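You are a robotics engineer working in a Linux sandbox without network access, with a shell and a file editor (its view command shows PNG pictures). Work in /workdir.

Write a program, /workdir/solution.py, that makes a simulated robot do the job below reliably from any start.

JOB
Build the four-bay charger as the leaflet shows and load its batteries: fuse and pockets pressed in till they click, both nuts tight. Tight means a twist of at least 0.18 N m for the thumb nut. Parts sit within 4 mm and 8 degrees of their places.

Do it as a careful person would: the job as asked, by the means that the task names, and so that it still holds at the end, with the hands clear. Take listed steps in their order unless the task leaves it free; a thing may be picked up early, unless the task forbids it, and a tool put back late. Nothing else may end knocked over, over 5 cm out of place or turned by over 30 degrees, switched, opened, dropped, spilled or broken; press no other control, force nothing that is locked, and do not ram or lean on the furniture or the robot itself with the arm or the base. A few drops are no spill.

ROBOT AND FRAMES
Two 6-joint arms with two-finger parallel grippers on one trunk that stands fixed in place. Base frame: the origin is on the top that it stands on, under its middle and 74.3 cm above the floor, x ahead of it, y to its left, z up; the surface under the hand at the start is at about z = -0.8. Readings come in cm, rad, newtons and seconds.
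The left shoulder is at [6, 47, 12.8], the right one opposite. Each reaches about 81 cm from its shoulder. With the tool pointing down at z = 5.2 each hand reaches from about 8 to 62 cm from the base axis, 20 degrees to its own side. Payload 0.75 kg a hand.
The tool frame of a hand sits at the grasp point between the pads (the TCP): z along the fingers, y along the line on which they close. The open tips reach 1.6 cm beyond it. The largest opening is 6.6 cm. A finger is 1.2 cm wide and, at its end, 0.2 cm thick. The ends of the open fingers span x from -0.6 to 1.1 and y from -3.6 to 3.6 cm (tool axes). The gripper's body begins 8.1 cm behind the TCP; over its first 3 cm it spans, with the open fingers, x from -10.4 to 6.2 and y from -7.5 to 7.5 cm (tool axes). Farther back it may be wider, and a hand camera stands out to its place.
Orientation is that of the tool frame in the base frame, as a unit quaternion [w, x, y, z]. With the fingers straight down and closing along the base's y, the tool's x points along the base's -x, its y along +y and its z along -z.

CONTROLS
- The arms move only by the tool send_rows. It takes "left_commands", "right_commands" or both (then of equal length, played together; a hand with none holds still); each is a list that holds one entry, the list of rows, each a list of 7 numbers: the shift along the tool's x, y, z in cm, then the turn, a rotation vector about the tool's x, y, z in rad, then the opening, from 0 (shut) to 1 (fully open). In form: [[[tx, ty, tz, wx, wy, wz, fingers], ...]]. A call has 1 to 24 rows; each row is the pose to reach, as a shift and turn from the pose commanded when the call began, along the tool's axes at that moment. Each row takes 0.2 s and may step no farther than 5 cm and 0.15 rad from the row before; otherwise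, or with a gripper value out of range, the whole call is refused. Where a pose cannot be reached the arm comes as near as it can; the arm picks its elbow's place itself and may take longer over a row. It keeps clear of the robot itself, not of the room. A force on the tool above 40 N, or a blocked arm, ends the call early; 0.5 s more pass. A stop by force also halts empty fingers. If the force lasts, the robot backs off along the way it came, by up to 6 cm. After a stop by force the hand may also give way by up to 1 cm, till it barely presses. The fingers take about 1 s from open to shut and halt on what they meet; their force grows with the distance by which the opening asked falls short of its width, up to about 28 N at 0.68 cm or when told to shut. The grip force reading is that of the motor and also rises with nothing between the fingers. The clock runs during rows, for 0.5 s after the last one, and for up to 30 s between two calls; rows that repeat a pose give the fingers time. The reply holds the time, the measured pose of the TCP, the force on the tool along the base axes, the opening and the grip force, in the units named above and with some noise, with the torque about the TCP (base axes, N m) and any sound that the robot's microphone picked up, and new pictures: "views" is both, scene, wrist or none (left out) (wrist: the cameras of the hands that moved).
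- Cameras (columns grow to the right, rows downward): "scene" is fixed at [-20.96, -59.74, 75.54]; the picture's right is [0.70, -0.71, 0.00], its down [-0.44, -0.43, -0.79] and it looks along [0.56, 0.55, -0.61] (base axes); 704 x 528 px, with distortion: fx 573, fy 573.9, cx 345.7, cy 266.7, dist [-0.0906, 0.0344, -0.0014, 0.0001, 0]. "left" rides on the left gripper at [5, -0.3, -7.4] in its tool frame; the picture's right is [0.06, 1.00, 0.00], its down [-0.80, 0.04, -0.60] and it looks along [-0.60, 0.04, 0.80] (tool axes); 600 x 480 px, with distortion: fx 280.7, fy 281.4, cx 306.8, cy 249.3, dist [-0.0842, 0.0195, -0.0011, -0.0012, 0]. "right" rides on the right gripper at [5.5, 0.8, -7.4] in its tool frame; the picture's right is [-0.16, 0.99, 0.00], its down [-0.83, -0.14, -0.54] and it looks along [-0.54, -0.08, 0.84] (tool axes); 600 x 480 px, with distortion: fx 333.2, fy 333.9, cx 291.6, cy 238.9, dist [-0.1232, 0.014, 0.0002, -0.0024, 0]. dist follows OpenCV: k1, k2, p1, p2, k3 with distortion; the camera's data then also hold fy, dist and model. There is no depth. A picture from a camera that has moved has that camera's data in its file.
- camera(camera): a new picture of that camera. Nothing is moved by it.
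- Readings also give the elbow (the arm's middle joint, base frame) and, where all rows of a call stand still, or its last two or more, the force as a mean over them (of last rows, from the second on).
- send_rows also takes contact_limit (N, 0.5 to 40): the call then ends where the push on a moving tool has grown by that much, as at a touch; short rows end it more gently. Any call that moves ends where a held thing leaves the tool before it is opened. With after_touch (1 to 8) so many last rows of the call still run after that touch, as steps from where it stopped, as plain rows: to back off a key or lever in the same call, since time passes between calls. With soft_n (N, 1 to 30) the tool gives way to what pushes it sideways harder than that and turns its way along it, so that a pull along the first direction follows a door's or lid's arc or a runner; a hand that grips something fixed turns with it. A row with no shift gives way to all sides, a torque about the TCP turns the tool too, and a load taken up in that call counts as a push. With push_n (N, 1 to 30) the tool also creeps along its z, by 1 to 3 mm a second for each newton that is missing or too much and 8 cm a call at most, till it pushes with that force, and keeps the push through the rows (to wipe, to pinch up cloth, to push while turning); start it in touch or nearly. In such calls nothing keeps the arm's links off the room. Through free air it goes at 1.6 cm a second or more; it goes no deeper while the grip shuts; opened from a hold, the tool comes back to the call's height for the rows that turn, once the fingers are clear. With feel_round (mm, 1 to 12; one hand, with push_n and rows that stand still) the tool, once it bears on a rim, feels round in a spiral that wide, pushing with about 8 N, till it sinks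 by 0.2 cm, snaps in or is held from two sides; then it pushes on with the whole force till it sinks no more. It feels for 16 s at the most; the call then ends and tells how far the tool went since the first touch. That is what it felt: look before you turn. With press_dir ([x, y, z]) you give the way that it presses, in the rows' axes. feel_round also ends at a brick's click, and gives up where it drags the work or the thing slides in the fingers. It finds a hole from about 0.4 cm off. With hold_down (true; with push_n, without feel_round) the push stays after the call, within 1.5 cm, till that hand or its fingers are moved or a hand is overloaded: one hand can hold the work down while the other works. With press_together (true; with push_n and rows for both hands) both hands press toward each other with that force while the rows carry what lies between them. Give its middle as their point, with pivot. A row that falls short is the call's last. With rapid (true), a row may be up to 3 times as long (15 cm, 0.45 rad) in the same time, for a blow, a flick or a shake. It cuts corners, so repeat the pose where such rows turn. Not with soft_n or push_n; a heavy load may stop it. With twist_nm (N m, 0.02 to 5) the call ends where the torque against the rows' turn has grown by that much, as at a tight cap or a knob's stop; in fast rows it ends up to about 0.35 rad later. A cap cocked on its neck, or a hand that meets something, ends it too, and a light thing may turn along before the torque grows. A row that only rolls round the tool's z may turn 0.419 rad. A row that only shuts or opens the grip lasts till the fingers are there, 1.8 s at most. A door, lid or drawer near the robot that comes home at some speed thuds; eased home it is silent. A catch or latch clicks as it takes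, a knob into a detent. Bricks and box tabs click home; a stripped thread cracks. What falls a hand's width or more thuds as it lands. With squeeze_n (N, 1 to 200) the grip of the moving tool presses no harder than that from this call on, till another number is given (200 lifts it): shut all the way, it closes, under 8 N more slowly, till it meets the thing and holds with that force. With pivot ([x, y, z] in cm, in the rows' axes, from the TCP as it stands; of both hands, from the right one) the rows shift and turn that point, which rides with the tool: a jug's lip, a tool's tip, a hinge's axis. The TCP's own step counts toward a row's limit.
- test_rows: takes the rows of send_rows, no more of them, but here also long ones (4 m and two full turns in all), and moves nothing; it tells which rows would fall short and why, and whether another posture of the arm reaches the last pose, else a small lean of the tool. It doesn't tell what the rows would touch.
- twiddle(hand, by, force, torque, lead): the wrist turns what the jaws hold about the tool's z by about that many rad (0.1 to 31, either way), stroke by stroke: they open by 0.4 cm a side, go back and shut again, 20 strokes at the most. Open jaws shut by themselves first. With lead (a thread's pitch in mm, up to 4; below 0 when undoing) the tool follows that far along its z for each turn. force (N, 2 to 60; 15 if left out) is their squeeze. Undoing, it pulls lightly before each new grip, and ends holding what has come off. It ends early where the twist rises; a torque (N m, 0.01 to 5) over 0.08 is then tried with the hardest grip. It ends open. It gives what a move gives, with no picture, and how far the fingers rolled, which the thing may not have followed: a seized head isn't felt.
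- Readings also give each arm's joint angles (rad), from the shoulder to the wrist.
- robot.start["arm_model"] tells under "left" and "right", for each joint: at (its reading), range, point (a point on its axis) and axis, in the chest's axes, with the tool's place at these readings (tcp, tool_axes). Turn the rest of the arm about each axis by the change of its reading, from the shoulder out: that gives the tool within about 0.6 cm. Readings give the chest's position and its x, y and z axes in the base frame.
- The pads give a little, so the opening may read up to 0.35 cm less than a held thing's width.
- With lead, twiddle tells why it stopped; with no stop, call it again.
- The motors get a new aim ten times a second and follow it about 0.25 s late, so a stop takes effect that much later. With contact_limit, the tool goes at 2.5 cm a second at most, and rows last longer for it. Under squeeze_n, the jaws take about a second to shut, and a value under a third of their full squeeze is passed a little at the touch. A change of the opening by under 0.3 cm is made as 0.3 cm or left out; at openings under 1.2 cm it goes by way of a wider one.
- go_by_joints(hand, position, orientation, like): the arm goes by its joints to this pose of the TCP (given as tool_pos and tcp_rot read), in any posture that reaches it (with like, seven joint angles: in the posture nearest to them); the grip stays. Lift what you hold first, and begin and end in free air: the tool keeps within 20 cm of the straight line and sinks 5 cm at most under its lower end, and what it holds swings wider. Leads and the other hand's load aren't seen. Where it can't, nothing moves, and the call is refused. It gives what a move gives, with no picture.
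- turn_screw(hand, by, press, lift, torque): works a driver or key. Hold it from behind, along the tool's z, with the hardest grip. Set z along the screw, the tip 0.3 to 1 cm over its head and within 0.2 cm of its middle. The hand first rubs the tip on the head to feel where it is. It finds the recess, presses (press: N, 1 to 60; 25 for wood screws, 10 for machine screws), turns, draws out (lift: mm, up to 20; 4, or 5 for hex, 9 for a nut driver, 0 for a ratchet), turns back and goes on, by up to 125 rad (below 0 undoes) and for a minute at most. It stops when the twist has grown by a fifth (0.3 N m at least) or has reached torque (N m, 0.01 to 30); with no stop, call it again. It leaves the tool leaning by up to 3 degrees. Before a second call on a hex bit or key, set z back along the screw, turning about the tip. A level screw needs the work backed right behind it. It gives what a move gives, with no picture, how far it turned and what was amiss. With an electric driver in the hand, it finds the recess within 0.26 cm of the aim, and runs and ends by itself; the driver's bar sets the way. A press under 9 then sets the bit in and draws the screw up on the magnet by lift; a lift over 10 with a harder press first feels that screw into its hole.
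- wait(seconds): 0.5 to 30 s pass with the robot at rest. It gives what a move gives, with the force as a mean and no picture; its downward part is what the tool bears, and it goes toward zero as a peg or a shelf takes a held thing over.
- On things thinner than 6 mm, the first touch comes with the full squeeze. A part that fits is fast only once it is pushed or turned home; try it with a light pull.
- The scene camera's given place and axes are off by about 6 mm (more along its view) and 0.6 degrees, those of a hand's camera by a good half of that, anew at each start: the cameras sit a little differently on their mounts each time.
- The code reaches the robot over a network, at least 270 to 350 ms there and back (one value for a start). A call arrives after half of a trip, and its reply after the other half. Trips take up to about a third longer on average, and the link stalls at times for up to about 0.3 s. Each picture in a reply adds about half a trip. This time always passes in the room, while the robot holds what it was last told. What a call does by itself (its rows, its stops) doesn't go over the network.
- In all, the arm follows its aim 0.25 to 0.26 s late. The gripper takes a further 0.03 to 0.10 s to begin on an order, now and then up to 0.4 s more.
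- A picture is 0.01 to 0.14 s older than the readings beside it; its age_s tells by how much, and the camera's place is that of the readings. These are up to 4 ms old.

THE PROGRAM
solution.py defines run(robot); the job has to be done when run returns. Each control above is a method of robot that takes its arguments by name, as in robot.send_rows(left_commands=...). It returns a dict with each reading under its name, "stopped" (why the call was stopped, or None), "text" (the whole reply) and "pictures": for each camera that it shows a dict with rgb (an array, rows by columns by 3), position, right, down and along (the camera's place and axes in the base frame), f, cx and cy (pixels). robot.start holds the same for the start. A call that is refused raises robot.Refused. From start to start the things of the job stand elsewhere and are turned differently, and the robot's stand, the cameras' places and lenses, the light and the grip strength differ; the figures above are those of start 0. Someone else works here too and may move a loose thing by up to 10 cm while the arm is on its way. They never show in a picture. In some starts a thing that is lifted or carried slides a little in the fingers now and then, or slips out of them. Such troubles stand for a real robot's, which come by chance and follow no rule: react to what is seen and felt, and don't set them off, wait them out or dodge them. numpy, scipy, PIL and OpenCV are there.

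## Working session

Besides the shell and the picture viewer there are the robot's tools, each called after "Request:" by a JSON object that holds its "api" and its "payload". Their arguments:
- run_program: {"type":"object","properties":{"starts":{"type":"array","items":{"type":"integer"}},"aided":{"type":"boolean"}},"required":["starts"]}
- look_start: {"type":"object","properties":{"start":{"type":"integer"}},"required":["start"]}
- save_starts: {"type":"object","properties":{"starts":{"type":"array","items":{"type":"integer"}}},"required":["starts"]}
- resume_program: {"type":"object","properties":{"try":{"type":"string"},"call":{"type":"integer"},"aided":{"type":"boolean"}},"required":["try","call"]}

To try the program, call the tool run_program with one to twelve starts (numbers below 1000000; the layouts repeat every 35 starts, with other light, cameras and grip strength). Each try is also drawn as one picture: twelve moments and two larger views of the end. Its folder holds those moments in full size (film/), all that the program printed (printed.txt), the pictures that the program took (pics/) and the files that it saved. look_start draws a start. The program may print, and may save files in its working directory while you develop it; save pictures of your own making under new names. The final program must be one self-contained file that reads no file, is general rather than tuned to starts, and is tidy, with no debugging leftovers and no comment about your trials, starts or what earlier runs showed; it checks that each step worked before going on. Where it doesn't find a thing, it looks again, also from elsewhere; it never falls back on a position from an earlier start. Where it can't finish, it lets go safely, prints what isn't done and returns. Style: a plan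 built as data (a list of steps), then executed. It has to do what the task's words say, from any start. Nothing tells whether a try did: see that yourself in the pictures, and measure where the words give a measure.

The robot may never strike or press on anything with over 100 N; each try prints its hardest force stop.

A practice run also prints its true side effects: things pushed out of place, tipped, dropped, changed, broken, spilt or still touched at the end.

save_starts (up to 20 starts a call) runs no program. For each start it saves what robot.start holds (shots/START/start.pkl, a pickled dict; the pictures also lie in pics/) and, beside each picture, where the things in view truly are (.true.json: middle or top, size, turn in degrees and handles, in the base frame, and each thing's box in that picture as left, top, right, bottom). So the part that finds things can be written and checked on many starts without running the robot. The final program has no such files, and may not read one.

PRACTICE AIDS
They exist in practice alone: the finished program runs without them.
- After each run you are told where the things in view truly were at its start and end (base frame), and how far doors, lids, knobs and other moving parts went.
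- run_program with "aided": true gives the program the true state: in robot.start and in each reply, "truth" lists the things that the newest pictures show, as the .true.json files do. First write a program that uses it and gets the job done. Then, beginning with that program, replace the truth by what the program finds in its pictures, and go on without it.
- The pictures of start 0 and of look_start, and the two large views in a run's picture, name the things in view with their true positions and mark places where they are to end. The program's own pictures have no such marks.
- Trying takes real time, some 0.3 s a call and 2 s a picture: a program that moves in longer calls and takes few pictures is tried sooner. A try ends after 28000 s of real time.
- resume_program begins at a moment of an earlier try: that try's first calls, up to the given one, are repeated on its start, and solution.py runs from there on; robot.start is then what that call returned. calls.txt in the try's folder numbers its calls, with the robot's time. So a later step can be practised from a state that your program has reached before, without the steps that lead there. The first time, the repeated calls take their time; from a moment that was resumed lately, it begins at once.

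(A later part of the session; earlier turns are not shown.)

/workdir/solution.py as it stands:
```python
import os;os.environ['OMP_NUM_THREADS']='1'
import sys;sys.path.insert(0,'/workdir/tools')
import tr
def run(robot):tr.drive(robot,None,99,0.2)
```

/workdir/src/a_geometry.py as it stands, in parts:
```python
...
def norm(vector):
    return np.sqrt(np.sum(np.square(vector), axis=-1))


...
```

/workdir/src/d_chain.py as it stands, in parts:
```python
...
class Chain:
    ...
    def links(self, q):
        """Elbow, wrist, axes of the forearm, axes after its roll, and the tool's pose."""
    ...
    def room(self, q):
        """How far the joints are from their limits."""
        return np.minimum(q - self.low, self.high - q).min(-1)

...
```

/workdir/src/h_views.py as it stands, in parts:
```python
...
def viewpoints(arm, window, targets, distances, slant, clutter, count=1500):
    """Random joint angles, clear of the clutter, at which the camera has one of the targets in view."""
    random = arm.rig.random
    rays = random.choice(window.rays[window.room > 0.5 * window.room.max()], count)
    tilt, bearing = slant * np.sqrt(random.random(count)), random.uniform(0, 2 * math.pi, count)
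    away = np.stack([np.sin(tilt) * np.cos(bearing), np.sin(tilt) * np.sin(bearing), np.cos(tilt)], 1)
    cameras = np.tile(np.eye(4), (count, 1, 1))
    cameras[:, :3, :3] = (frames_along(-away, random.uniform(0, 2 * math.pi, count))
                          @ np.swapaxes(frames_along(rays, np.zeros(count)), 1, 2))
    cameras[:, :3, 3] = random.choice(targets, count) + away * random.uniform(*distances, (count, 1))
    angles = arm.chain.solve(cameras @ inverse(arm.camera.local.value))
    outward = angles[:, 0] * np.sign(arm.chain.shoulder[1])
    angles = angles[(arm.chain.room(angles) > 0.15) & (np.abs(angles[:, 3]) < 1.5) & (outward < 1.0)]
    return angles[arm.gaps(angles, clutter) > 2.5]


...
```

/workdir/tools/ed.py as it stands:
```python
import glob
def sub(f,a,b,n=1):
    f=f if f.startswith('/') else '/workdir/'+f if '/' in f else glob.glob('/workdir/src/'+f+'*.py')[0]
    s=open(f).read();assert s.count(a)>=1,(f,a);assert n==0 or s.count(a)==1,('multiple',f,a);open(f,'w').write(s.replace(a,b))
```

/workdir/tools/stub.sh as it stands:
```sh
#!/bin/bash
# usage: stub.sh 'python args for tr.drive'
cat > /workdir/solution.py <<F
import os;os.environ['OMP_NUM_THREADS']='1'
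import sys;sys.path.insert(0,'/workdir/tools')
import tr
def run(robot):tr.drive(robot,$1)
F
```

```bash
cd /workdir; head -300 src/m_work.py
```

```text
# --------------------------------------------------------------------------
# The plan, and fitting one part
# --------------------------------------------------------------------------

@dataclass(frozen=True)
class Step:
    """One part: its kind, what it goes onto, its seat there, the seat's depth, and how it is made fast."""
    kind: Kind
    base: Kind
    seat: tuple
    depth: float
    fastening: str = "lower"
    approach: float = 2.5    # cm above the rim from which it comes straight down
    which: int = 0           # which one of the bases of that kind
    lean: float = 6.0        # degrees by which it may lean in its seat
    stand: "Step" = None     # where it can be stood for a new grip, if it cannot stand on the bench


PLAN = [
    *(Step(CARD, CHASSIS, (*seat, PLATE), 0.97) for seat in CARD_SEATS),
    Step(SUPPLY, CHASSIS, (*SUPPLY_SEAT, PLATE), 0.76),
    Step(CAPACITOR, CHASSIS, (*CAPACITOR_SEAT, PLATE), 0.89),
    Step(FAN, CHASSIS, (*FAN_SEAT, PLATE), 0.96),
    Step(FUSE, CHASSIS, (*FUSE_SEAT, PLATE), 1.17, "press", stand=Step(FUSE, HOLDER, (0, 0, RACK_FLOOR), 1.0, lean=18)),
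    Step(COVER, CHASSIS, (0, 0, PLATE), 1.3, approach=7.5),
    *(Step(NUT, STUD, (0, 0, 0), 1.3, "screw", 3.8, which) for which in range(len(STUDS))),
    *(Step(POCKET, COVER, (*bay, COVER_TOP - POCKET_FOOT), POCKET_FOOT, "press") for bay in BAYS),
    *(Step(PACK, COVER, (*bay, COVER_TOP - POCKET_FOOT + POCKET_FLOOR), 2.17) for bay in BAYS),
]


class Fitting:
    """Carries out one step of the plan."""

    TRIES = 30
    UPRIGHT = 18 * DEG
    EMPTY = 0.08   # cm between fingers that hold nothing
    TIGHT = 0.3    # N m on a nut; the job's 0.18 and a margin for the friction in the reading
    THREAD = 20    # rad that a nut turns at the least from the stud's tip to its seat
    PLAY = spread((0.1, 0.04, 0.1), (1, 2, 1))      # how a thing may sit in the fingers that have just shut on it
    SLIDE = spread((0.15, 0.01, 0.15), (0.3, 3, 0.3))     # how it may have slid there since the last look
    NUDGE = spread((0.15, 0.15, 0), (0, 0, 0.7))    # how the work may have slid on the bench

    def __init__(self, lookout, step):
        self.lookout, self.world, self.rig, self.step = lookout, lookout.world, lookout.rig, step
        self.base = self.world.present(step.base)[step.which]
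        self.thing = self.move = self.arm = self.watcher = self.doubted = None
        self.shunned, self.clicks, self.spun = [], self.rig.clicks, 0.0
        self.work_lost = self.wedged = False
        self.setbacks = self.misses = 0    # in all, and since the thing was last moved

    # ---- where things are

    @property
    def seat(self):
        return self.base.pose @ pose(np.array(self.step.seat) * self.rig.belief.size)

    @property
    def rim(self):
        return self.step.depth * self.rig.belief.size

    @property
    def target(self):
        return self.seat if self.move.final else self.move.target

    @property
    def height(self):
        return self.thing.pose[2, 3] - self.target[2, 3]

    @property
    def foot(self):
        """The middle of the held thing's underside, in the tool's frame."""
        return self.thing.frame.local.value[:3, 3]

    @property
    def heel(self):
        """How far above the seat the highest point of the thing's underside is."""
        shell = self.thing.kind.shell
        return self.thing.body.points(shell[shell[:, 2] < 0.01])[:, 2].max() - self.seat[2, 3]

    @property
    def straight(self):
        return angle(self.thing.pose[:3, 2], Z) < self.step.lean * DEG

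    @property
    def upright(self):
        return angle(self.move.grip[:3, 2], -Z) < self.UPRIGHT

    @property
    def entered(self):
        offset = between(nearest_twin(self.thing, self.seat), self.thing.pose)
        return (norm(offset[:2]) < min(0.2 * self.thing.body.radius, 0.6) and -1 < offset[2] < self.rim - 0.17
                and norm(offset[3:]) < 30 * DEG)

    @property
    def seated(self):
        return norm(between(self.seat, self.thing.pose)[:3]) < 0.3 and self.straight and self.heel < 0.45

    @property
    def work(self):
        return self.world.work if self.base.fitted else self.base

    @property
    def footing(self):
        """The frame by which the work stands on the bench."""
        return (self.world.chassis if self.base.fitted else self.base).frame

    @property
    def loose(self):
        return self.world.loose(self.step.kind)

    @property
    def lodged(self):
        """Whether the thing lies on the open chassis."""
        place = carry(inverse(self.world.chassis.pose), self.thing.body.middle) / self.rig.belief.size
        inner = self.step.base in (CHASSIS, HOLDER) and self.step.kind is not COVER
        return inner and (np.abs(place) < CHASSIS.halves[0])[:2].all()

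    @property
    def hemmed_in(self):
        return self.misses > 4 and self.loose and not (self.arm and (self.arm.held or self.entered))

    @property
    def steepest(self):
        """How far the fingers may lean at the seat: a nut is turned, and a started part pressed home, from above."""
        if self.step.fastening == "screw":
            return 4 * DEG
        return self.UPRIGHT if self.step.fastening == "press" and self.thing and self.entered else STEEPEST

    def above(self, height):
        """The tool's pose at which the held thing is so far above its target."""
        return shifted(self.target, height * Z) @ inverse(self.thing.frame.local.value)

    def opening_at(self, tool):
        """The opening that leaves the fingers most room between the thing and its neighbours."""
        clutter = self.world.clutter(but=self.thing)
        openings = np.minimum(self.move.width + np.array([2.0, 1.6, 1.2, 0.9, 0.7]), FULL_OPENING)
        return max(openings, key=lambda opening: round(min(
            (opening - self.move.width) / 2, clutter.gaps(placed_balls(tool, self.arm.hand_balls(opening))).min()), 1))

    def views(self):
        return [arm.look() for arm in (self.watcher, self.arm) if arm]

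    def sees(self, views, thing, leniency=0.0):
        """In how many of the views the thing is found where it should be; the cover's edges are faint."""
        least, fewest = {COVER: (0.33, 25), STUD: (0.55, 10), NUT: (0.42, 12)}.get(thing.kind, (0.42, 25))
        return sum(bool(self.world.sight(view, thing, least - leniency, fewest)) for view in views)

    def sees_load(self, views, slid=1.0):
        for wider, leniency in ((slid, 0.0), (9, 0.09)):
            self.thing.frame.loosen(wider * self.SLIDE, self.arm.tool.pose @ pose(PINCH))
            if self.sees(views, self.thing, leniency):
                return True
        return False

    def look_at_load(self, views, slid=1.0):
        if not self.sees_load(views, slid):
            raise Trouble("it is not to be seen in the fingers")

    def sees_work(self, views):
        """The cover may hide the chassis, and what shows of that under a lowered cover misleads."""
        covering = self.step.kind is COVER
        if not (covering and self.height < self.rim):
            self.work_lost = not self.sees(views[::-1], self.work) and not covering
        if self.base.kind is STUD and self.arm.held and self.height > self.rim + 0.3 and not self.work_lost:
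            if not self.sees(views, self.base) and self.watcher:
                self.base.frame.loosen(self.NUDGE)
                self.sees(views, self.base)
        return not self.work_lost

    def look_at_work(self, views):
        if not self.sees_work(views):
            raise Trouble("the work is not where it was")

    def look_at_both(self, slid=1.0):
        views = self.views()
        self.look_at_work(views)
        self.look_at_load(views, slid)

    def call_watcher(self):
        """Has the other hand look on from the side, from where a thing's height and lean show best."""
        arm, other, seated = self.arm, self.rig.other(self.arm), self.above(0)
        reserved = [arm.balls(arm.angles_for(tool)) for tool in (arm.tool.pose, seated, seated @ pose(-BACK_OFF * Z))]
        views = self.lookout.look_across(other, self.base if self.step.kind is COVER else self.thing, 1, reserved)
        self.thing.frame.loosen(self.SLIDE, arm.tool.pose @ pose(PINCH))
        self.work_lost &= not self.sees(views, self.work)
        self.watcher = other if self.sees(views, self.thing) else None
        if not self.watcher:
            self.lookout.park(other)
        elif self.step.kind is PACK and not self.world.read_marks(self.thing, views):
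            raise Trouble("it is the wrong way round")

    # ---- the parts of a carry

    def grasp(self):
        arm, thing, move = self.arm, self.thing, self.move
        arm.opening = self.opening_at(thing.pose @ move.grip)
        self.lookout.go(arm, arm.angles_for(thing.pose @ move.grip @ pose(-BACK_OFF * Z)))
        views, expected = [arm.look()], thing.body.middle
        if not self.sees(views, thing) or norm(thing.body.middle - expected) > 0.9:
            self.world.lose(thing)
            raise Trouble("it is not where it was")
        if self.setbacks and thing.kind.round and not self.entered and not self.world.read_marks(thing, views):
            raise Trouble("it is upside down")
        for neighbour in self.loose:
            if 0 < norm(neighbour.body.middle - thing.body.middle) < 3.2:
                self.sees(views, neighbour)
        tool = thing.pose @ move.grip
        arm.opening = self.opening_at(tool)
        near = tool @ pose(-0.6 * BACK_OFF * Z)
        arm.glide(near)
        arm.settle(arm.angles_for(near), PINCH, (arm.opening - move.width) / 8)
        arm.glide(tool, 0.5)
        if arm.tool.pose[2, 3] > tool[2, 3] + 0.6:
            raise Trouble("the fingers came down on something")
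        self.shut_at(tool)
        self.seize()

    def shut_at(self, tool, tolerance=0.12):
        arm, width = self.arm, self.move.width
        short = arm.tool.pose[2, 3] - tool[2, 3]
        if short > tolerance and not arm.borne:
            arm.dip(PINCH, short)
        if arm.borne:
            arm.relax()
        arm.set_opening(0)
        if abs(arm.width + 0.1 - width) > 0.2 + 0.06 * width:
            arm.set_opening(self.opening_at(tool))
            self.world.lose(self.thing)
            raise Trouble("the fingers did not get hold of it")

    def seize(self):
        """The fingers centre the thing and square it up; along their pads it stays as it was."""
        pinch, grip = self.arm.tool.pose @ pose(PINCH), self.move.grip @ pose(PINCH)
        offset = between(pinch, self.thing.pose @ grip) * (1, 0, 1, 0, 1, 0) + (0, 0, 0, self.move.skew / 2, 0, 0)
        play = self.PLAY + spread(0, self.move.skew / 2 / DEG)
        self.thing.frame.put(self.arm.tool, pinch @ nudge(offset) @ inverse(grip), play, pinch)
        self.arm.held, self.misses = self.thing, 0

    def lift(self):
        """A thing that has fallen onto the chassis may be wedged there and take it along; it is then rocked loose."""
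        arm, low, lodged, chassis = self.arm, self.arm.tool.pose, self.lodged, self.world.chassis
        if lodged and self.wedged:
            for swing in (0.2, -0.2) * 2:
                arm.glide(shifted(low, Z) @ pose(PINCH, rot(swing * X)) @ pose(-PINCH))
            chassis.frame.loosen(SHOVED)
        arm.glide(shifted(low, 3 * Z), 0.5)
        views = self.views()
        if lodged and not self.sees(views, chassis, 0.12):
            self.wedged = True
            arm.glide(low, 0.3)
            self.release(chassis.frame)
            raise Trouble("the chassis came up with it")
        self.look_at_load(views)

    def set_down(self):
        arm = self.arm
        self.lookout.go(arm, arm.angles_for(self.above(3)))
        self.look_at_load(self.views())
        if self.step.kind in (PACK, CARD, FAN):
            self.call_watcher()
        for height in (1.2, 0.3, 0):
            if not arm.borne:
                arm.glide(self.above(height), 0.3)
        if not arm.borne:
            arm.dip(self.foot, max(self.height, 0) + 0.1)
        if self.height > 0.3 and not arm.borne:
            arm.dip(self.foot, 0.3)
        if self.height > 0.7:
            raise Trouble("something is in the way where it was to stand")
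        self.release(self.rig.belief.table)
        aside = (self.thing.pose - self.target)[:3, 3] * (1, 1, 0)
        self.thing.frame.put(self.rig.belief.table, shifted(self.target, aside), RESTING)

    def insert(self):
        """Lines the thing up over its seat and brings it past the rim."""
        arm, self.spun = self.arm, 0.0
        if self.base.kind is STUD:
            self.world.place_studs()
        self.lookout.go(arm, arm.angles_for(self.above(self.rim + self.step.approach)))
        views = self.views()
        self.sees_work(views)
        seen = self.sees_load(views)
        self.call_watcher()
        if self.work_lost or not (seen or self.watcher):
            raise Trouble("it is not to be seen over its seat")

        def poise():
            return arm.poised(self.above(self.rim), self.foot, 1.0)

        arm.glide(arm.chain.tool(poise()), 0.5)
        arm.settle(poise(), self.foot, 0.08)
        self.look_at_both(0.1)
        arm.settle(poise(), self.foot, 0.04)
        if arm.borne:
            raise Trouble("something is in the way over its seat")
        self.pass_rim()
        self.footing.loosen(self.NUDGE)
        self.look_at_both()
        if not (self.entered and (self.straight or self.heel < self.rim - 0.1)):
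```

```bash
cd /workdir; tail -n +301 src/m_work.py; cat src/l_survey.py
```

```text
            raise Trouble("it came down on the rim")

    def pass_rim(self):
        """Goes down, and stirs where the thing catches.  A nut would tip in the fingers if it were pushed hard."""
        sturdy, before = self.base.kind is not STUD, self.height
        self.arm.dip(self.foot, max(before - self.rim, 0) + sturdy * max(0.4, 0.28 * self.rim))
        for stir in (0.08, 0.13, 0.2):
            if self.height > self.rim - (0.2 if sturdy else 0.35):
                depth, before = np.clip(before - self.height, 0.12, 0.35), self.height
                self.arm.dip(self.foot, depth, stir)
        if sturdy and not self.entered:
            self.arm.feel_round(8)

    def lower(self):
        self.arm.glide(self.above(-0.15), 0.3)
        if self.height > 0.2:
            self.arm.dip(self.foot, 0.4, 0.12)
        if self.height > 0.2:
            self.arm.feel_round(10)
        self.thing.fast = True

    def press(self):
        """Pushes the thing in lightly; with upright fingers, on till it clicks; after the click, right home."""
        for force in (10, 19, 30) if self.upright else (12,):
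            self.arm.push(force)
            self.thing.fast = self.rig.clicks > self.clicks
            if self.thing.fast:
                break
        if self.thing.fast and self.height > 0.08:
            self.arm.push(12)

    def point_at(self, tool):
        self.arm.set_opening(0)
        self.arm.glide(tool, 0.5)
        self.arm.settle(self.arm.angles_for(tool), PINCH, 0.08)

    def insist(self):
        """What did not click has slid in the fingers.  A fuse has a top on which the fingertips can press instead."""
        arm, thing = self.arm, self.thing
        if thing.kind is FUSE:
            top = self.rim + thing.kind.model.high[2] * self.rig.belief.size
            self.point_at(self.seat @ pose((top + 0.3) * Z, self.move.grip[:3, :3]) @ pose(-PINCH))
            self.press()
            arm.glide(shifted(arm.tool.pose, 3 * Z))
            arm.set_opening(FULL_OPENING / 2)
        if not thing.fast:
            if not self.lookout.study(thing, [shifted(self.seat, self.rim / 2 * Z), thing.pose]):
                self.world.lose(thing)
            raise Trouble("it did not click")

    def regrip(self, roll, point, afresh=False):
        """Takes the nut anew, with the last joint at `roll` and a point of the tool on the nut's axis."""
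        arm = self.arm
        arm.set_opening(self.move.width + 1.4)
        if afresh:
            arm.glide(shifted(arm.tool.pose, 2.5 * Z))
        if not arm.aim_known:
            arm.renew_aim()
        arm.roll(roll - arm.joints.true[5], twist_nm=0.25)
        self.footing.loosen(0.5 * self.NUDGE)
        self.sees([arm.look()], self.work)
        angles = np.append(arm.angles_for(shifted(self.seat @ self.move.grip, 0.1 * Z))[:5], roll)
        tool = arm.chain.tool(angles) @ arm.tool.local.value @ pose(-point)
        arm.glide(tool, 0.5)
        self.shut_at(tool, 0.35)

    def tighten(self, roll):
        """Turns the nut in small steps, past where the pads bite best on its rim; returns the highest twist.
        The hand first goes up, since a fingertip that is caught in the rim feels like a tight nut."""
        arm, pivot, highest = self.arm, PINCH * X, 0.0
        self.regrip(roll, pivot, afresh=True)
        for _ in range(14):
            arm.play([arm.chain.solve(arm.chain.tool(arm.aim) @ pose(pivot) @ turned(0.05 * Z) @ pose(-pivot))])
            highest = max(highest, arm.twist)
            if highest > self.TIGHT or arm.width < self.move.width - 0.3:
                break
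        return highest

    def screw(self):
        """Spins the nut down stroke by stroke, and tightens it where it resists."""
        arm, enough = self.arm, self.TIGHT
        self.let_be(self.base.frame)
        self.thing.frame.put(self.base.frame, self.seat, spread((0.03, 0.03, 0.3), 1))
        self.lookout.park(self.rig.other(arm))
        self.watcher = None
        first, last = arm.free_rolls(arm.joints.true, self.world.clutter(arm, self.thing))
        for _ in range(int(55 / max(last - first, 0.8)) + 8):
            self.regrip(first, 0 * X)
            resisted = arm.roll(last - first, twist_nm=0.12)["stopped"]
            self.spun += arm.joints.true[5] - first
            if arm.width < self.move.width - 0.5:
                raise Trouble("the fingers slid off it")
            if resisted:
                twist = self.tighten(first)
                self.thing.fast = twist > enough and self.spun > self.THREAD
                if self.thing.fast:
                    break
                enough = max(enough - 0.04 * (twist > 0.15), 0.22)
        self.footing.loosen(self.NUDGE)

    def let_be(self, support):
        """From now on the thing goes with what it stands on."""
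        self.thing.frame.attach(support)
        self.arm.held, self.arm.joints.load = None, 0.0

    def release(self, support):
        arm = self.arm
        self.let_be(support)
        arm.relax()
        arm.set_opening(self.opening_at(arm.tool.pose))
        arm.glide(arm.tool.pose @ pose(-BACK_OFF * Z))

    def check(self):
        """A click or a tight thread tells that the thing sits in its seat; else looks, in doubt from several sides."""
        thing, views, felt = self.thing, self.views(), self.seated
        if thing.fast and self.step.fastening != "lower":
            self.sees(views[::-1], self.work)
            thing.frame.put(self.base.frame, nearest_twin(thing, self.seat), spread(0.05, 0.5))
            thing.fitted = True
            return
        lean = 0.67 * self.step.lean / thing.kind.model.radius
        thing.frame.loosen(spread((0.07, 0.07, 0.2 if self.watcher else 0.07), lean))
        self.look_at_work(views)
        if self.sees(views, thing) < len(views) or thing.fast and not (self.seated and (felt or self.watcher)):
            if not self.lookout.study(thing, [self.seat, thing.pose]):
                self.world.lose(thing)
        thing.fitted = thing.found and thing.fast and self.seated

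    # ---- the whole step

    def choose(self):
        """The part that is easiest to bring to the seat, and its next carry; first of all one that could topple."""
        lift, options = self.rim + self.step.approach, []
        loose = sorted(self.loose, key=lambda thing: thing is not self.thing)
        urgent = [thing for thing in loose if self.arm and thing is self.arm.held
                  or norm(thing.body.middle - self.seat[:3, 3]) < thing.body.radius + 3]
        for thing in urgent[:1] or loose:
            started = thing is self.thing and self.entered
            seats = nearest_twin(thing, self.seat)[None] if started else self.seat @ thing.kind.twins
            move = Planner(self.world, thing, self.shunned).plan(seats, lift, self.steepest)
            if math.isinf(move.cost) and self.setbacks > 1:
                move = Planner(self.world, thing, self.shunned, askew=True).plan(seats, lift, self.steepest)
            options += [(move, thing)] * math.isfinite(move.cost)
            if thing is self.thing and move.cost < Planner.HOPELESS:
                break
        if not options:
            self.doubted = loose[0] if loose and self.setbacks % 3 == 2 else None
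            raise Trouble("no grip brings it to its seat" if loose else "it is not to be found")
        self.move, self.thing = min(options, key=lambda option: option[0].cost + 8 * self.world.in_slot(option[1]))
        self.arm = self.move.arm
        if self.move.final:
            twin = inverse(self.move.target) @ self.seat
            self.thing.frame.relabel(twin)
            self.move.grip = inverse(twin) @ self.move.grip

    def carry(self):
        self.watcher = None
        self.choose()
        stand = self.step.stand
        if self.move.cost > Planner.HOPELESS and stand and self.world.present(stand.base) and not self.arm.held:
            Fitting(self.lookout, stand).run()
            self.thing.fast = self.thing.fitted = False
            return
        if not self.arm.held:
            self.grasp()
            if not (self.move.final and self.entered):
                self.lift()
        if not self.move.final:
            self.set_down()
            return
        if not self.entered:
            self.insert()
        getattr(self, self.step.fastening)()
        self.release(self.base.frame)
        if self.step.fastening == "press" and self.upright and not self.thing.fast:
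            self.insist()
        self.check()

    def lay_down(self):
        """Lowers what is held, however it sits in the fingers, till it touches a free part of the bench."""
        arm = self.arm
        if arm.width > self.EMPTY:
            self.lookout.go(arm, arm.angles_for(Planner(self.world, self.thing).lay_by(arm)))
            arm.touch_down()
            self.release(self.rig.belief.table)
        self.let_be(self.rig.belief.table)
        self.world.lose(self.thing)

    def drag(self):
        """Drags a thing that the fingers do not get at into the open."""
        self.misses, self.thing = 0, min(self.loose, key=lambda thing: thing is not self.thing)
        self.arm, tool, way = Planner(self.world, self.thing).drag()
        self.arm.opening = FULL_OPENING / 2
        self.lookout.go(self.arm, self.arm.angles_for(shifted(tool, BACK_OFF * Z)))
        before = self.thing.body.middle
        if self.sees([self.arm.look()], self.thing, 0.05):
            self.point_at(shifted(tool, self.thing.body.middle - before))
            self.arm.push(4, way)
        self.world.lose(self.thing)
        self.recover()

    def recover(self):
        """Gets the hands clear, and finds again whatever has gone astray."""
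        arm, thing, doubted, self.doubted = self.arm, self.doubted or self.thing, self.doubted, None
        if arm:
            self.work_lost |= norm(arm.tool.pose[:3, 3] - self.footing.pose[:3, 3]) < 16
            self.lookout.withdraw(arm, thing)
        if arm and arm.held:
            if doubted or arm.width < self.EMPTY or not (self.sees_load([arm.look()])
                                                         or self.lookout.study(thing, [thing.pose])):
                self.lay_down()
        elif doubted:
            self.world.lose(thing)
        if self.work_lost and self.base.fitted:
            self.lookout.find_work()
        elif self.work_lost:
            self.footing.loosen(SHOVED)
        self.work_lost = False
        if thing and not thing.found or not self.loose:
            least = max(SURE - 0.03 * self.setbacks, DOUBTFUL - 0.03)
            seats = [Fitting(self.lookout, step).seat for step in PLAN if step.kind is self.step.kind]
            self.lookout.find(self.step.kind, thing and thing.body.middle, least, seats)

    def run(self):
        """Carries and recovers in turn; each setback makes it trust the map of unknown things a little less."""
        action = self.carry
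        for _ in range(self.TRIES):
            self.world.terrain.doubt = min(0.15 * self.setbacks, 1.0)
            try:
                action()
                action = self.drag if self.hemmed_in else self.carry
            except FAULTS as trouble:
                print(f"The {self.step.kind.name}: {trouble}.")
                self.shunned += [self.move] * bool(self.move)
                action, self.setbacks, self.misses = self.recover, self.setbacks + 1, self.misses + 1
            if self.thing and self.thing.fitted:
                return
        raise Trouble(f"the {self.step.kind.name} could not be fitted")
# --------------------------------------------------------------------------
# Looking round the bench
# --------------------------------------------------------------------------

class Lookout:
    """Moves the hand cameras about to find things."""

    def __init__(self, world):
        self.world, self.rig = world, world.rig

    def park(self, arm):
        home = HOME - 0.1 * np.sign(arm.chain.shoulder[1]) * np.eye(6)[0]
        try:
            if stride(arm.joints.true, home) > 6:
                arm.travel(home, self.world.clutter(arm, arm.held))
        except Trouble as trouble:
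            print(f"One arm is not drawn in: {trouble}.")

    def withdraw(self, arm, thing):
        """Takes a hand up from a thing, after the other arm has made room."""
        self.park(self.rig.other(arm))
        try:
            arm.rise(self.world.clutter(arm, thing))
        except Trouble as trouble:
            print(f"One hand is not lifted clear: {trouble}.")

    def go(self, arm, angles):
        self.park(self.rig.other(arm))
        arm.travel(angles, self.world.clutter(arm, arm.held))

    def tour(self, arm, points, distances, count):
        """Views of the points from several sides."""
        self.park(self.rig.other(arm))
        window = Window(arm, arm.fingers_seen(FULL_OPENING))
        return self.visit(arm, covering_views(arm, window, points, distances, self.world.clutter(arm), count))

    def visit(self, arm, stops):
        arm.opening, views = FULL_OPENING, []
        for angles in stops:
            try:
                arm.travel(angles, self.world.clutter(arm))
                views.append(arm.look())
            except Trouble as trouble:
                print(f"One view is left out: {trouble}.")
        return views

    def look_across(self, arm, thing, count, reserved=()):
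        """Low views of a thing's broad side, from outside the balls that are reserved for the other arm."""
        window, model = Window(arm, arm.fingers_seen(FULL_OPENING)), thing.kind.model
        points = thing.body.points(self.rig.random.choice(thing.kind.shell, 16))
        across = thing.pose[:3, np.argmin((model.high - model.low)[:2])] * (not thing.kind.round)
        return self.visit(arm, side_views(arm, window, points, across, self.world.clutter(arm, None, reserved),
                                          self.world.clutter(arm, thing, margin=0), count))

    def sweep(self, count):
        """Views of the whole bench."""
        views = []
        for arm in self.rig.free_arms:
            ys = range(-6, 70, 4) if arm.side == "left" else range(-58, 8, 4)
            points = [(x, y, 2.0) for x in range(0, 68, 4) for y in ys if x > 15 or not 37 < abs(y) < 58]
            views += self.tour(arm, np.array(points), (25, 40), count)
        return views

    def nearest_arm(self, spot):
        return min(self.rig.free_arms,
                   key=lambda arm: norm(arm.chain.shoulder - spot) + 0.3 * norm(arm.tool.pose[:3, 3] - spot))

    def look_about(self, spot):
        """Views of the bench round a spot, and the corners of that area."""
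        corners = np.clip(spot[:2] + [[-16], [16]], *BENCH)
        points = [(x, y, 2.0) for x, y in itertools.product(*np.linspace(corners[0] + 4, corners[1] - 4, 7).T)]
        return self.tour(self.nearest_arm(spot), np.array(points), (22, 32), 7), corners

    def study(self, thing, guesses):
        """Looks at a thing from several sides; returns whether it is found near one of the guesses."""
        arm, points, views = self.nearest_arm(thing.body.middle), thing.body.points(thing.kind.shell), []
        if len(self.rig.free_arms) == 2:
            views = self.tour(arm, points, np.array([13, 20]) + thing.body.radius, 2)
        return self.world.study(thing, views + self.look_across(arm, thing, 5 - len(views)), guesses)

    def find_work(self):
        world = self.world
        views, corners = self.look_about(world.chassis.body.middle)
        world.chassis.frame.loosen(SHOVED)
        if len(world.calibrate(views, 0.52)) < 2:
            world.follow_work(views, corners)
            world.calibrate(views, 0.45)

    def find(self, kind, hint, least, seats):
        """Looks for a missing thing: about the hint, then all over the bench, then about the likeliest spots."""
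        world, missing, spots = self.world, self.world.missing(kind), [None] if hint is None else [hint, None]
        finds, seen = [], []
        while spots and not (finds and world.credit(max(finds, key=lambda find: find.score)) > least):
            spot = spots.pop(0)
            views, corners = (self.sweep(12), BENCH) if spot is None else self.look_about(spot)
            more = world.usual_finds(kind, views, corners, seats)
            more += world.fallen(missing[0], views, world.perches(kind, corners))
            finds, seen = finds + list(filter(world.credit, more)), seen + views
            if spot is None:
                places = np.array([find.pose[:3, 3] for find in more])
                spots += list(distinct(places, np.array([world.credit(find) for find in more]), np.eye(3) / 10, 2))
        world.accept(finds, least)
        for thing in set(missing) - set(world.missing(kind)):
            world.read_marks(thing, seen)
        world.map_terrain(seen)

    def survey(self):
        """Calibrates the arms on the chassis, finds the parts and maps what else stands about."""
        world, belief = self.world, self.rig.belief
        views = self.sweep(15)
        world.spot_chassis(views)
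        for arm in self.rig.arms[::-1]:
            views += self.tour(arm, world.chassis.body.points(CHASSIS.middles), (22, 40), 5)
        unknown = belief.covariance.copy()
        world.calibrate(views, 0.58)
        belief.covariance = 0.3 * unknown
        world.calibrate(views, 0.58)
        world.place_studs()
        world.take_stock(views)
        world.map_terrain(views)
        self.complete_stock(views)

    def complete_stock(self, views):
        self.world.take_stock(views)
        for pack in self.world.loose(PACK):
            self.world.read_marks(pack, views)

    def review(self):
        """Looks anew where the work and the loose parts are."""
        self.find_work()
        views = self.sweep(15)
        for part in [thing for kind in PINCH_SITES for thing in self.world.loose(kind)]:
            if not self.world.study(part, views, [part.pose]):
                self.world.lose(part)
        self.complete_stock(views)
        self.world.map_terrain(views)
```

```bash
cd /workdir/tools; cat > /tmp/t.py <<'E'
from ed import sub
sub('h_','''    angles = angles[(arm.chain.room(angles) > 0.15) & (np.abs(angles[:, 3]) < 1.5) & (outward < 1.0)]
''','''    off_axis = norm((arm.chain.links(angles)[1] - arm.chain.shoulder)[:, :2])
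    angles = angles[(arm.chain.room(angles) > 0.15) & (np.abs(angles[:, 3]) < 1.5) & (outward < 1.0) & (off_axis > 6)]
''')
E
python3 - < /tmp/t.py; ./stub.sh "None,99,0.2"; rm -rf ../tmp/src_063; cp -r ../src ../tmp/src_063; cat tr.py; df -h /workdir | tail -1; free -m; ls ../runs | tail -15
```

```text
"""dev only: logging hooks and a driver with checkpoints"""
from x import *
import dev,traceback
IMS=[];ROB=[None];LOG=open('log.txt','w')
def log(*a):print('%4d'%ROB[0].n,*a,file=LOG,flush=True)
SAID=['']
def say(*a):
    log('!!',*a)
    if isinstance(sys.exc_info()[1],FAULTS[1:]):traceback.print_exc(-3,LOG)
    if a!=SAID[0]:print(ROB[0].n,*a)
    SAID[0]=a
dev.print=say;Fitting.TRIES=24
def hook(cls,name,after=None,before=None):
    g=getattr(cls,name)
    def w(s,*a,**k):
        b=before(s,*a,**k) if before else None
        r=g(s,*a,**k)
        if after:after(s,r,b,*a,**k)
        return r
    setattr(cls,name,w)
LAST=[None];_fit=dev.fit
def fit2(*a,**k):LAST[:]=[_fit(*a,**k),a];return LAST[0]
MODELS={id(v.model):k for k,v in vars(dev).items() if isinstance(v,Kind)};MODELS.update({id(m):k for k,m in FINGERS.items()});SIG=open('sights.pkl','wb')
pb=lambda b:(MODELS[id(b.model)],b.pose,b.size)
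dev.fit=fit2
NAMES={'chassis':'charger chassis','cover':'charger cover','card':'circuit card','fan':'cooling fan','nut':'thumb nut','pack':'training pack','pocket':'battery pocket'}
def truth(t):
    T=[x for x in ROB[0].last.get('truth',[])+(TR[:-60:-1] if isinstance(t,_T) else []) if x['name']==NAMES.get(t.kind.name,t.kind.name)]
    if not T:return ''
    m=t.body.middle;x=min(T,key=lambda x:norm(m-x['centre']));return '' if norm(m-x['centre'])>6 else 'T%s t%d'%((10*(m-x['centre'])).round().astype(int),x.get('tilt',0))
def a_sight(s,r,b,view,t,*a):
    if not s.terrain:return
    F=LAST[0];log('   sight',view.arm.side[0],t.kind.name,'ok' if r else 'FAIL','%.2f n%d s%.1f'%(F.match,F.points,F.strain),f(between(b,t.frame.local.value)),truth(t))
    A=LAST[1];pickle.dump((ROB[0].n,view.k,pb(A[1]),A[2],[pb(x) for x in A[3]]),SIG);SIG.flush()
    cv2.imwrite('o_%04d_%s_%s.jpg'%(ROB[0].n,view.arm.side[0],t.kind.name[:4]),overlay(view.picture,[F.body],view.fingers,1,False))
TR=[];hook(Arm,'look',lambda s,r,b:(setattr(r,'k',ROB[0].k),TR.extend(ROB[0].last.get('truth',[]))))
hook(World,'sight',a_sight,lambda s,v,t,*a:t.frame.local.value)
hook(Arm,'read',lambda s,r,b,o:setattr(s,'force',np.array(o[s.side+'_ft_force'])))
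def part(s):return '%s F%s w%.2f'%(f(between(s.target,s.thing.pose)),s.arm.force.round().astype(int),s.arm.width)
tl=lambda P:round(angle(P[:3,2],-Z)/DEG)
hook(Fitting,'choose',lambda s,r,b:log('CARRY',s.step.kind.name,s.arm.side,'final' if s.move.final else 'via %s'%s.move.target[:2,3].round(),'from',s.thing.pose[:2,3].round(),'tilt',tl(s.thing.pose@s.move.grip),tl(s.target@s.move.grip),'w%.2f cost %.1f'%(s.move.width,s.move.cost)))
hook(Fitting,'grasp',lambda s,r,b:log('  grasp',f(between(s.thing.pose@s.move.grip,s.arm.tool.pose)),'w%.2f'%s.arm.width))
for n in('insert','lower','press','screw','check'):hook(Fitting,n,lambda s,r,b,n=n:log('  '+n,part(s)))
hook(Fitting,'views',None,lambda s:log('   z %.2f'%s.arm.tool.pose[2,3],s.arm.force,s.rig.other(s.arm).force) if sys._getframe(2).f_code.co_name=='lift' else 0)
hook(Fitting,'release',None,lambda s,*a:log('  release',part(s)))
CUR=[None]
hook(Fitting,'choose',None,lambda s:CUR.__setitem__(0,s))
hook(World,'calibrate',lambda s,r,b,*a:s.terrain and log('  work seen in',len(r),truth(s.work)))
class _T:pass
def ft(x,s):t=_T();t.kind=x.kind;t.body=Body(x.kind.model,x.pose,s);return '%.2f %s %s %s'%(x.score,t.body.middle.round(),x.pose[2,:3].round(1),truth(t))
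hook(World,'accept',lambda s,r,b,F,*a:s.terrain and log('  search',' | '.join(ft(x,s.belief.size) for x in sorted(F,key=lambda x:-x.score)[:2])))
def b_fallen(s,t,V,spots):save((s,t,V,spots.astype(np.float32),TR[-100:]),ROB[0],'hunt')
hook(World,'fallen',None,b_fallen)
hook(World,'study',lambda s,r,b,t,*a:log('  study',r,part(CUR[0]) if CUR[0] and CUR[0].thing is t and CUR[0].move else t.kind.name,truth(t)))
def cur():return part(CUR[0]) if CUR[0] and CUR[0].arm and CUR[0].arm.held else ''
hook(Arm,'dip',lambda s,r,b,p,d,*a:log('   dip %.2f'%d,*a,cur()))
hook(Arm,'settle',lambda s,r,b,g,p,t:log('   settle',ROB[0].n-b,'%.3f'%s.astray(g,p)),lambda s,*a:ROB[0].n)
hook(Arm,'bear',lambda s,r,b,F,A,**k:log('   push',F,k,cur()))
for n in('lay_down','drag','insist'):hook(Fitting,n,None,lambda s,n=n:log('  '+n.upper()))
def a_call(s,r,b,c,**k):
    e=extra(r) if c not in('camera','test_rows') else ''
    if e:log('   >>',c,e)
hook(Rig,'call',a_call)
def begin(robot,ck=None):
    R=ROB[0]=Rec(robot)
    if ck:
        L,k=restore(glob.glob('/workdir/runs/'+ck+'_*.pkl')[0],R)
    else:
        L,k=Lookout(World(Rig(R))),0;L.survey();save((L,0),R,'0');log('size %.3f missing'%L.rig.belief.size,[t.kind.name for t in L.world.things if not t.found])
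    return R,L,k
DROP=[0];RNG=np.random.default_rng();_play=Arm.play
def play2(s,aims,**k):
    if DROP[0] and s.held and sys._getframe(1).f_code.co_name=='travel' and RNG.random()<(.8 if norm((s.chain.tool(aims[-1])[:3,3]-CUR[0].seat[:3,3])[:2])<6 else .1):
        DROP[0]=0;_play(s,aims[:RNG.integers(max(1,len(aims)//2),len(aims)+1)]);log('DROP',s.held.kind.name,s.held.body.middle.round());s.set_opening(min(s.width+.6,6.6));s.set_opening(0)
    return _play(s,aims,**k)
Arm.play=play2
def rev(L):
    B=[t.pose.copy() for t in L.world.things];L.review()
    log('!! REVIEWED',[(t.kind.name,f(between(nearest_twin(t,b),t.pose)) if t.found else 'lost') for t,b in zip(L.world.things,B) if not t.found or norm(between(nearest_twin(t,b),t.pose)*(1,1,1,3,3,3))>.3])
def drive(robot,ck=None,until=99,drops=0,rv=0):
    RV=RNG.integers(1,17) if RNG.random()<rv else -1
    t0=time.process_time();R,L,k=begin(robot,ck)
    for i in range(k,min(len(PLAN),until)):
        DROP[0]=RNG.random()<drops*(.6 if i<4 or i==8 else 1.3 if i<8 else .8)
        if i==RV:rev(L)
        log('STEP',i);CUR[0]=Fitting(L,PLAN[i])
        try:CUR[0].run()
        except Trouble as e:
            print('REVIEW at step',i,e)
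            try:tidy_up(L,CUR[0]);rev(L);CUR[0]=Fitting(L,PLAN[i]);CUR[0].TRIES=16;CUR[0].run()
            except FAULTS as e:
                print('GAVE UP at step',i,e)
                if i==8 or any(a.held for a in L.rig.arms):break
        except Exception:traceback.print_exc(-3,sys.stdout);break
        save((L,i+1),R,str(i+1))
    else:print('DONE')
    tidy_up(L,CUR[0])
    print('cpu %.0f'%(time.process_time()-t0))
def tn():return [(t['name'][-5:],t['foot_top_z'][0],t['yaw']) for t in ROB[0].camera(camera=CUR[0].arm.side).get('truth',[]) if t['name'] in('thumb nut','charger chassis') and t['centre'][2]>3] if NUTLOG else ''
NUTLOG=0
hook(Fitting,'tighten',lambda s,r,b,*a:log('  tighten %.2f'%r,b,tn()),lambda s,*a:tn())
hook(Arm,'roll',lambda s,r,b,t,**k:k and log('   roll %.1f'%t,'tw %.2f'%s.twist,s.force.round(),s.width,f(between(CUR[0].seat@CUR[0].move.grip,s.tool.pose)),tn()))

def adopt(robot,done):
    """survey in the middle of a built run, with the first `done` steps taken as fitted"""
    robot.start["pictures"]={s:robot.camera(camera=s)["pictures"][s] for s in("left","right")};P=robot.start["pictures"];robot.start.update(robot.wait(seconds=.5));robot.start["pictures"]=P
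    R=ROB[0]=Rec(robot);L=Lookout(World(Rig(R)));W=L.world;ps=W.place_studs
    def put():
        ps()
        for s in PLAN[:done]:
            F=Fitting(L,s);t=W.missing(s.kind)[0];t.frame.put(F.base.frame,F.seat,spread(0.05,0.5));t.found=t.fitted=t.fast=True
    W.place_studs=put;L.survey();del W.place_studs
    F=CUR[0]=Fitting(L,PLAN[done])
    if not F.loose:L.find(F.step.kind,W.chassis.body.middle,DOUBTFUL,[])
    save((L,done),R,str(done));return R,L
/dev/vda        252G   18G   64G  22% /
               total        used        free      shared  buff/cache   available
Mem:            3983         354        3639          13         228        3629
Swap:              0           0           0
059_start128
060_start128
061_start128
062_start100
062_start101
062_start102
062_start90
062_start91
062_start93
062_start94
062_start95
062_start96
062_start97
062_start98
062_start99
```

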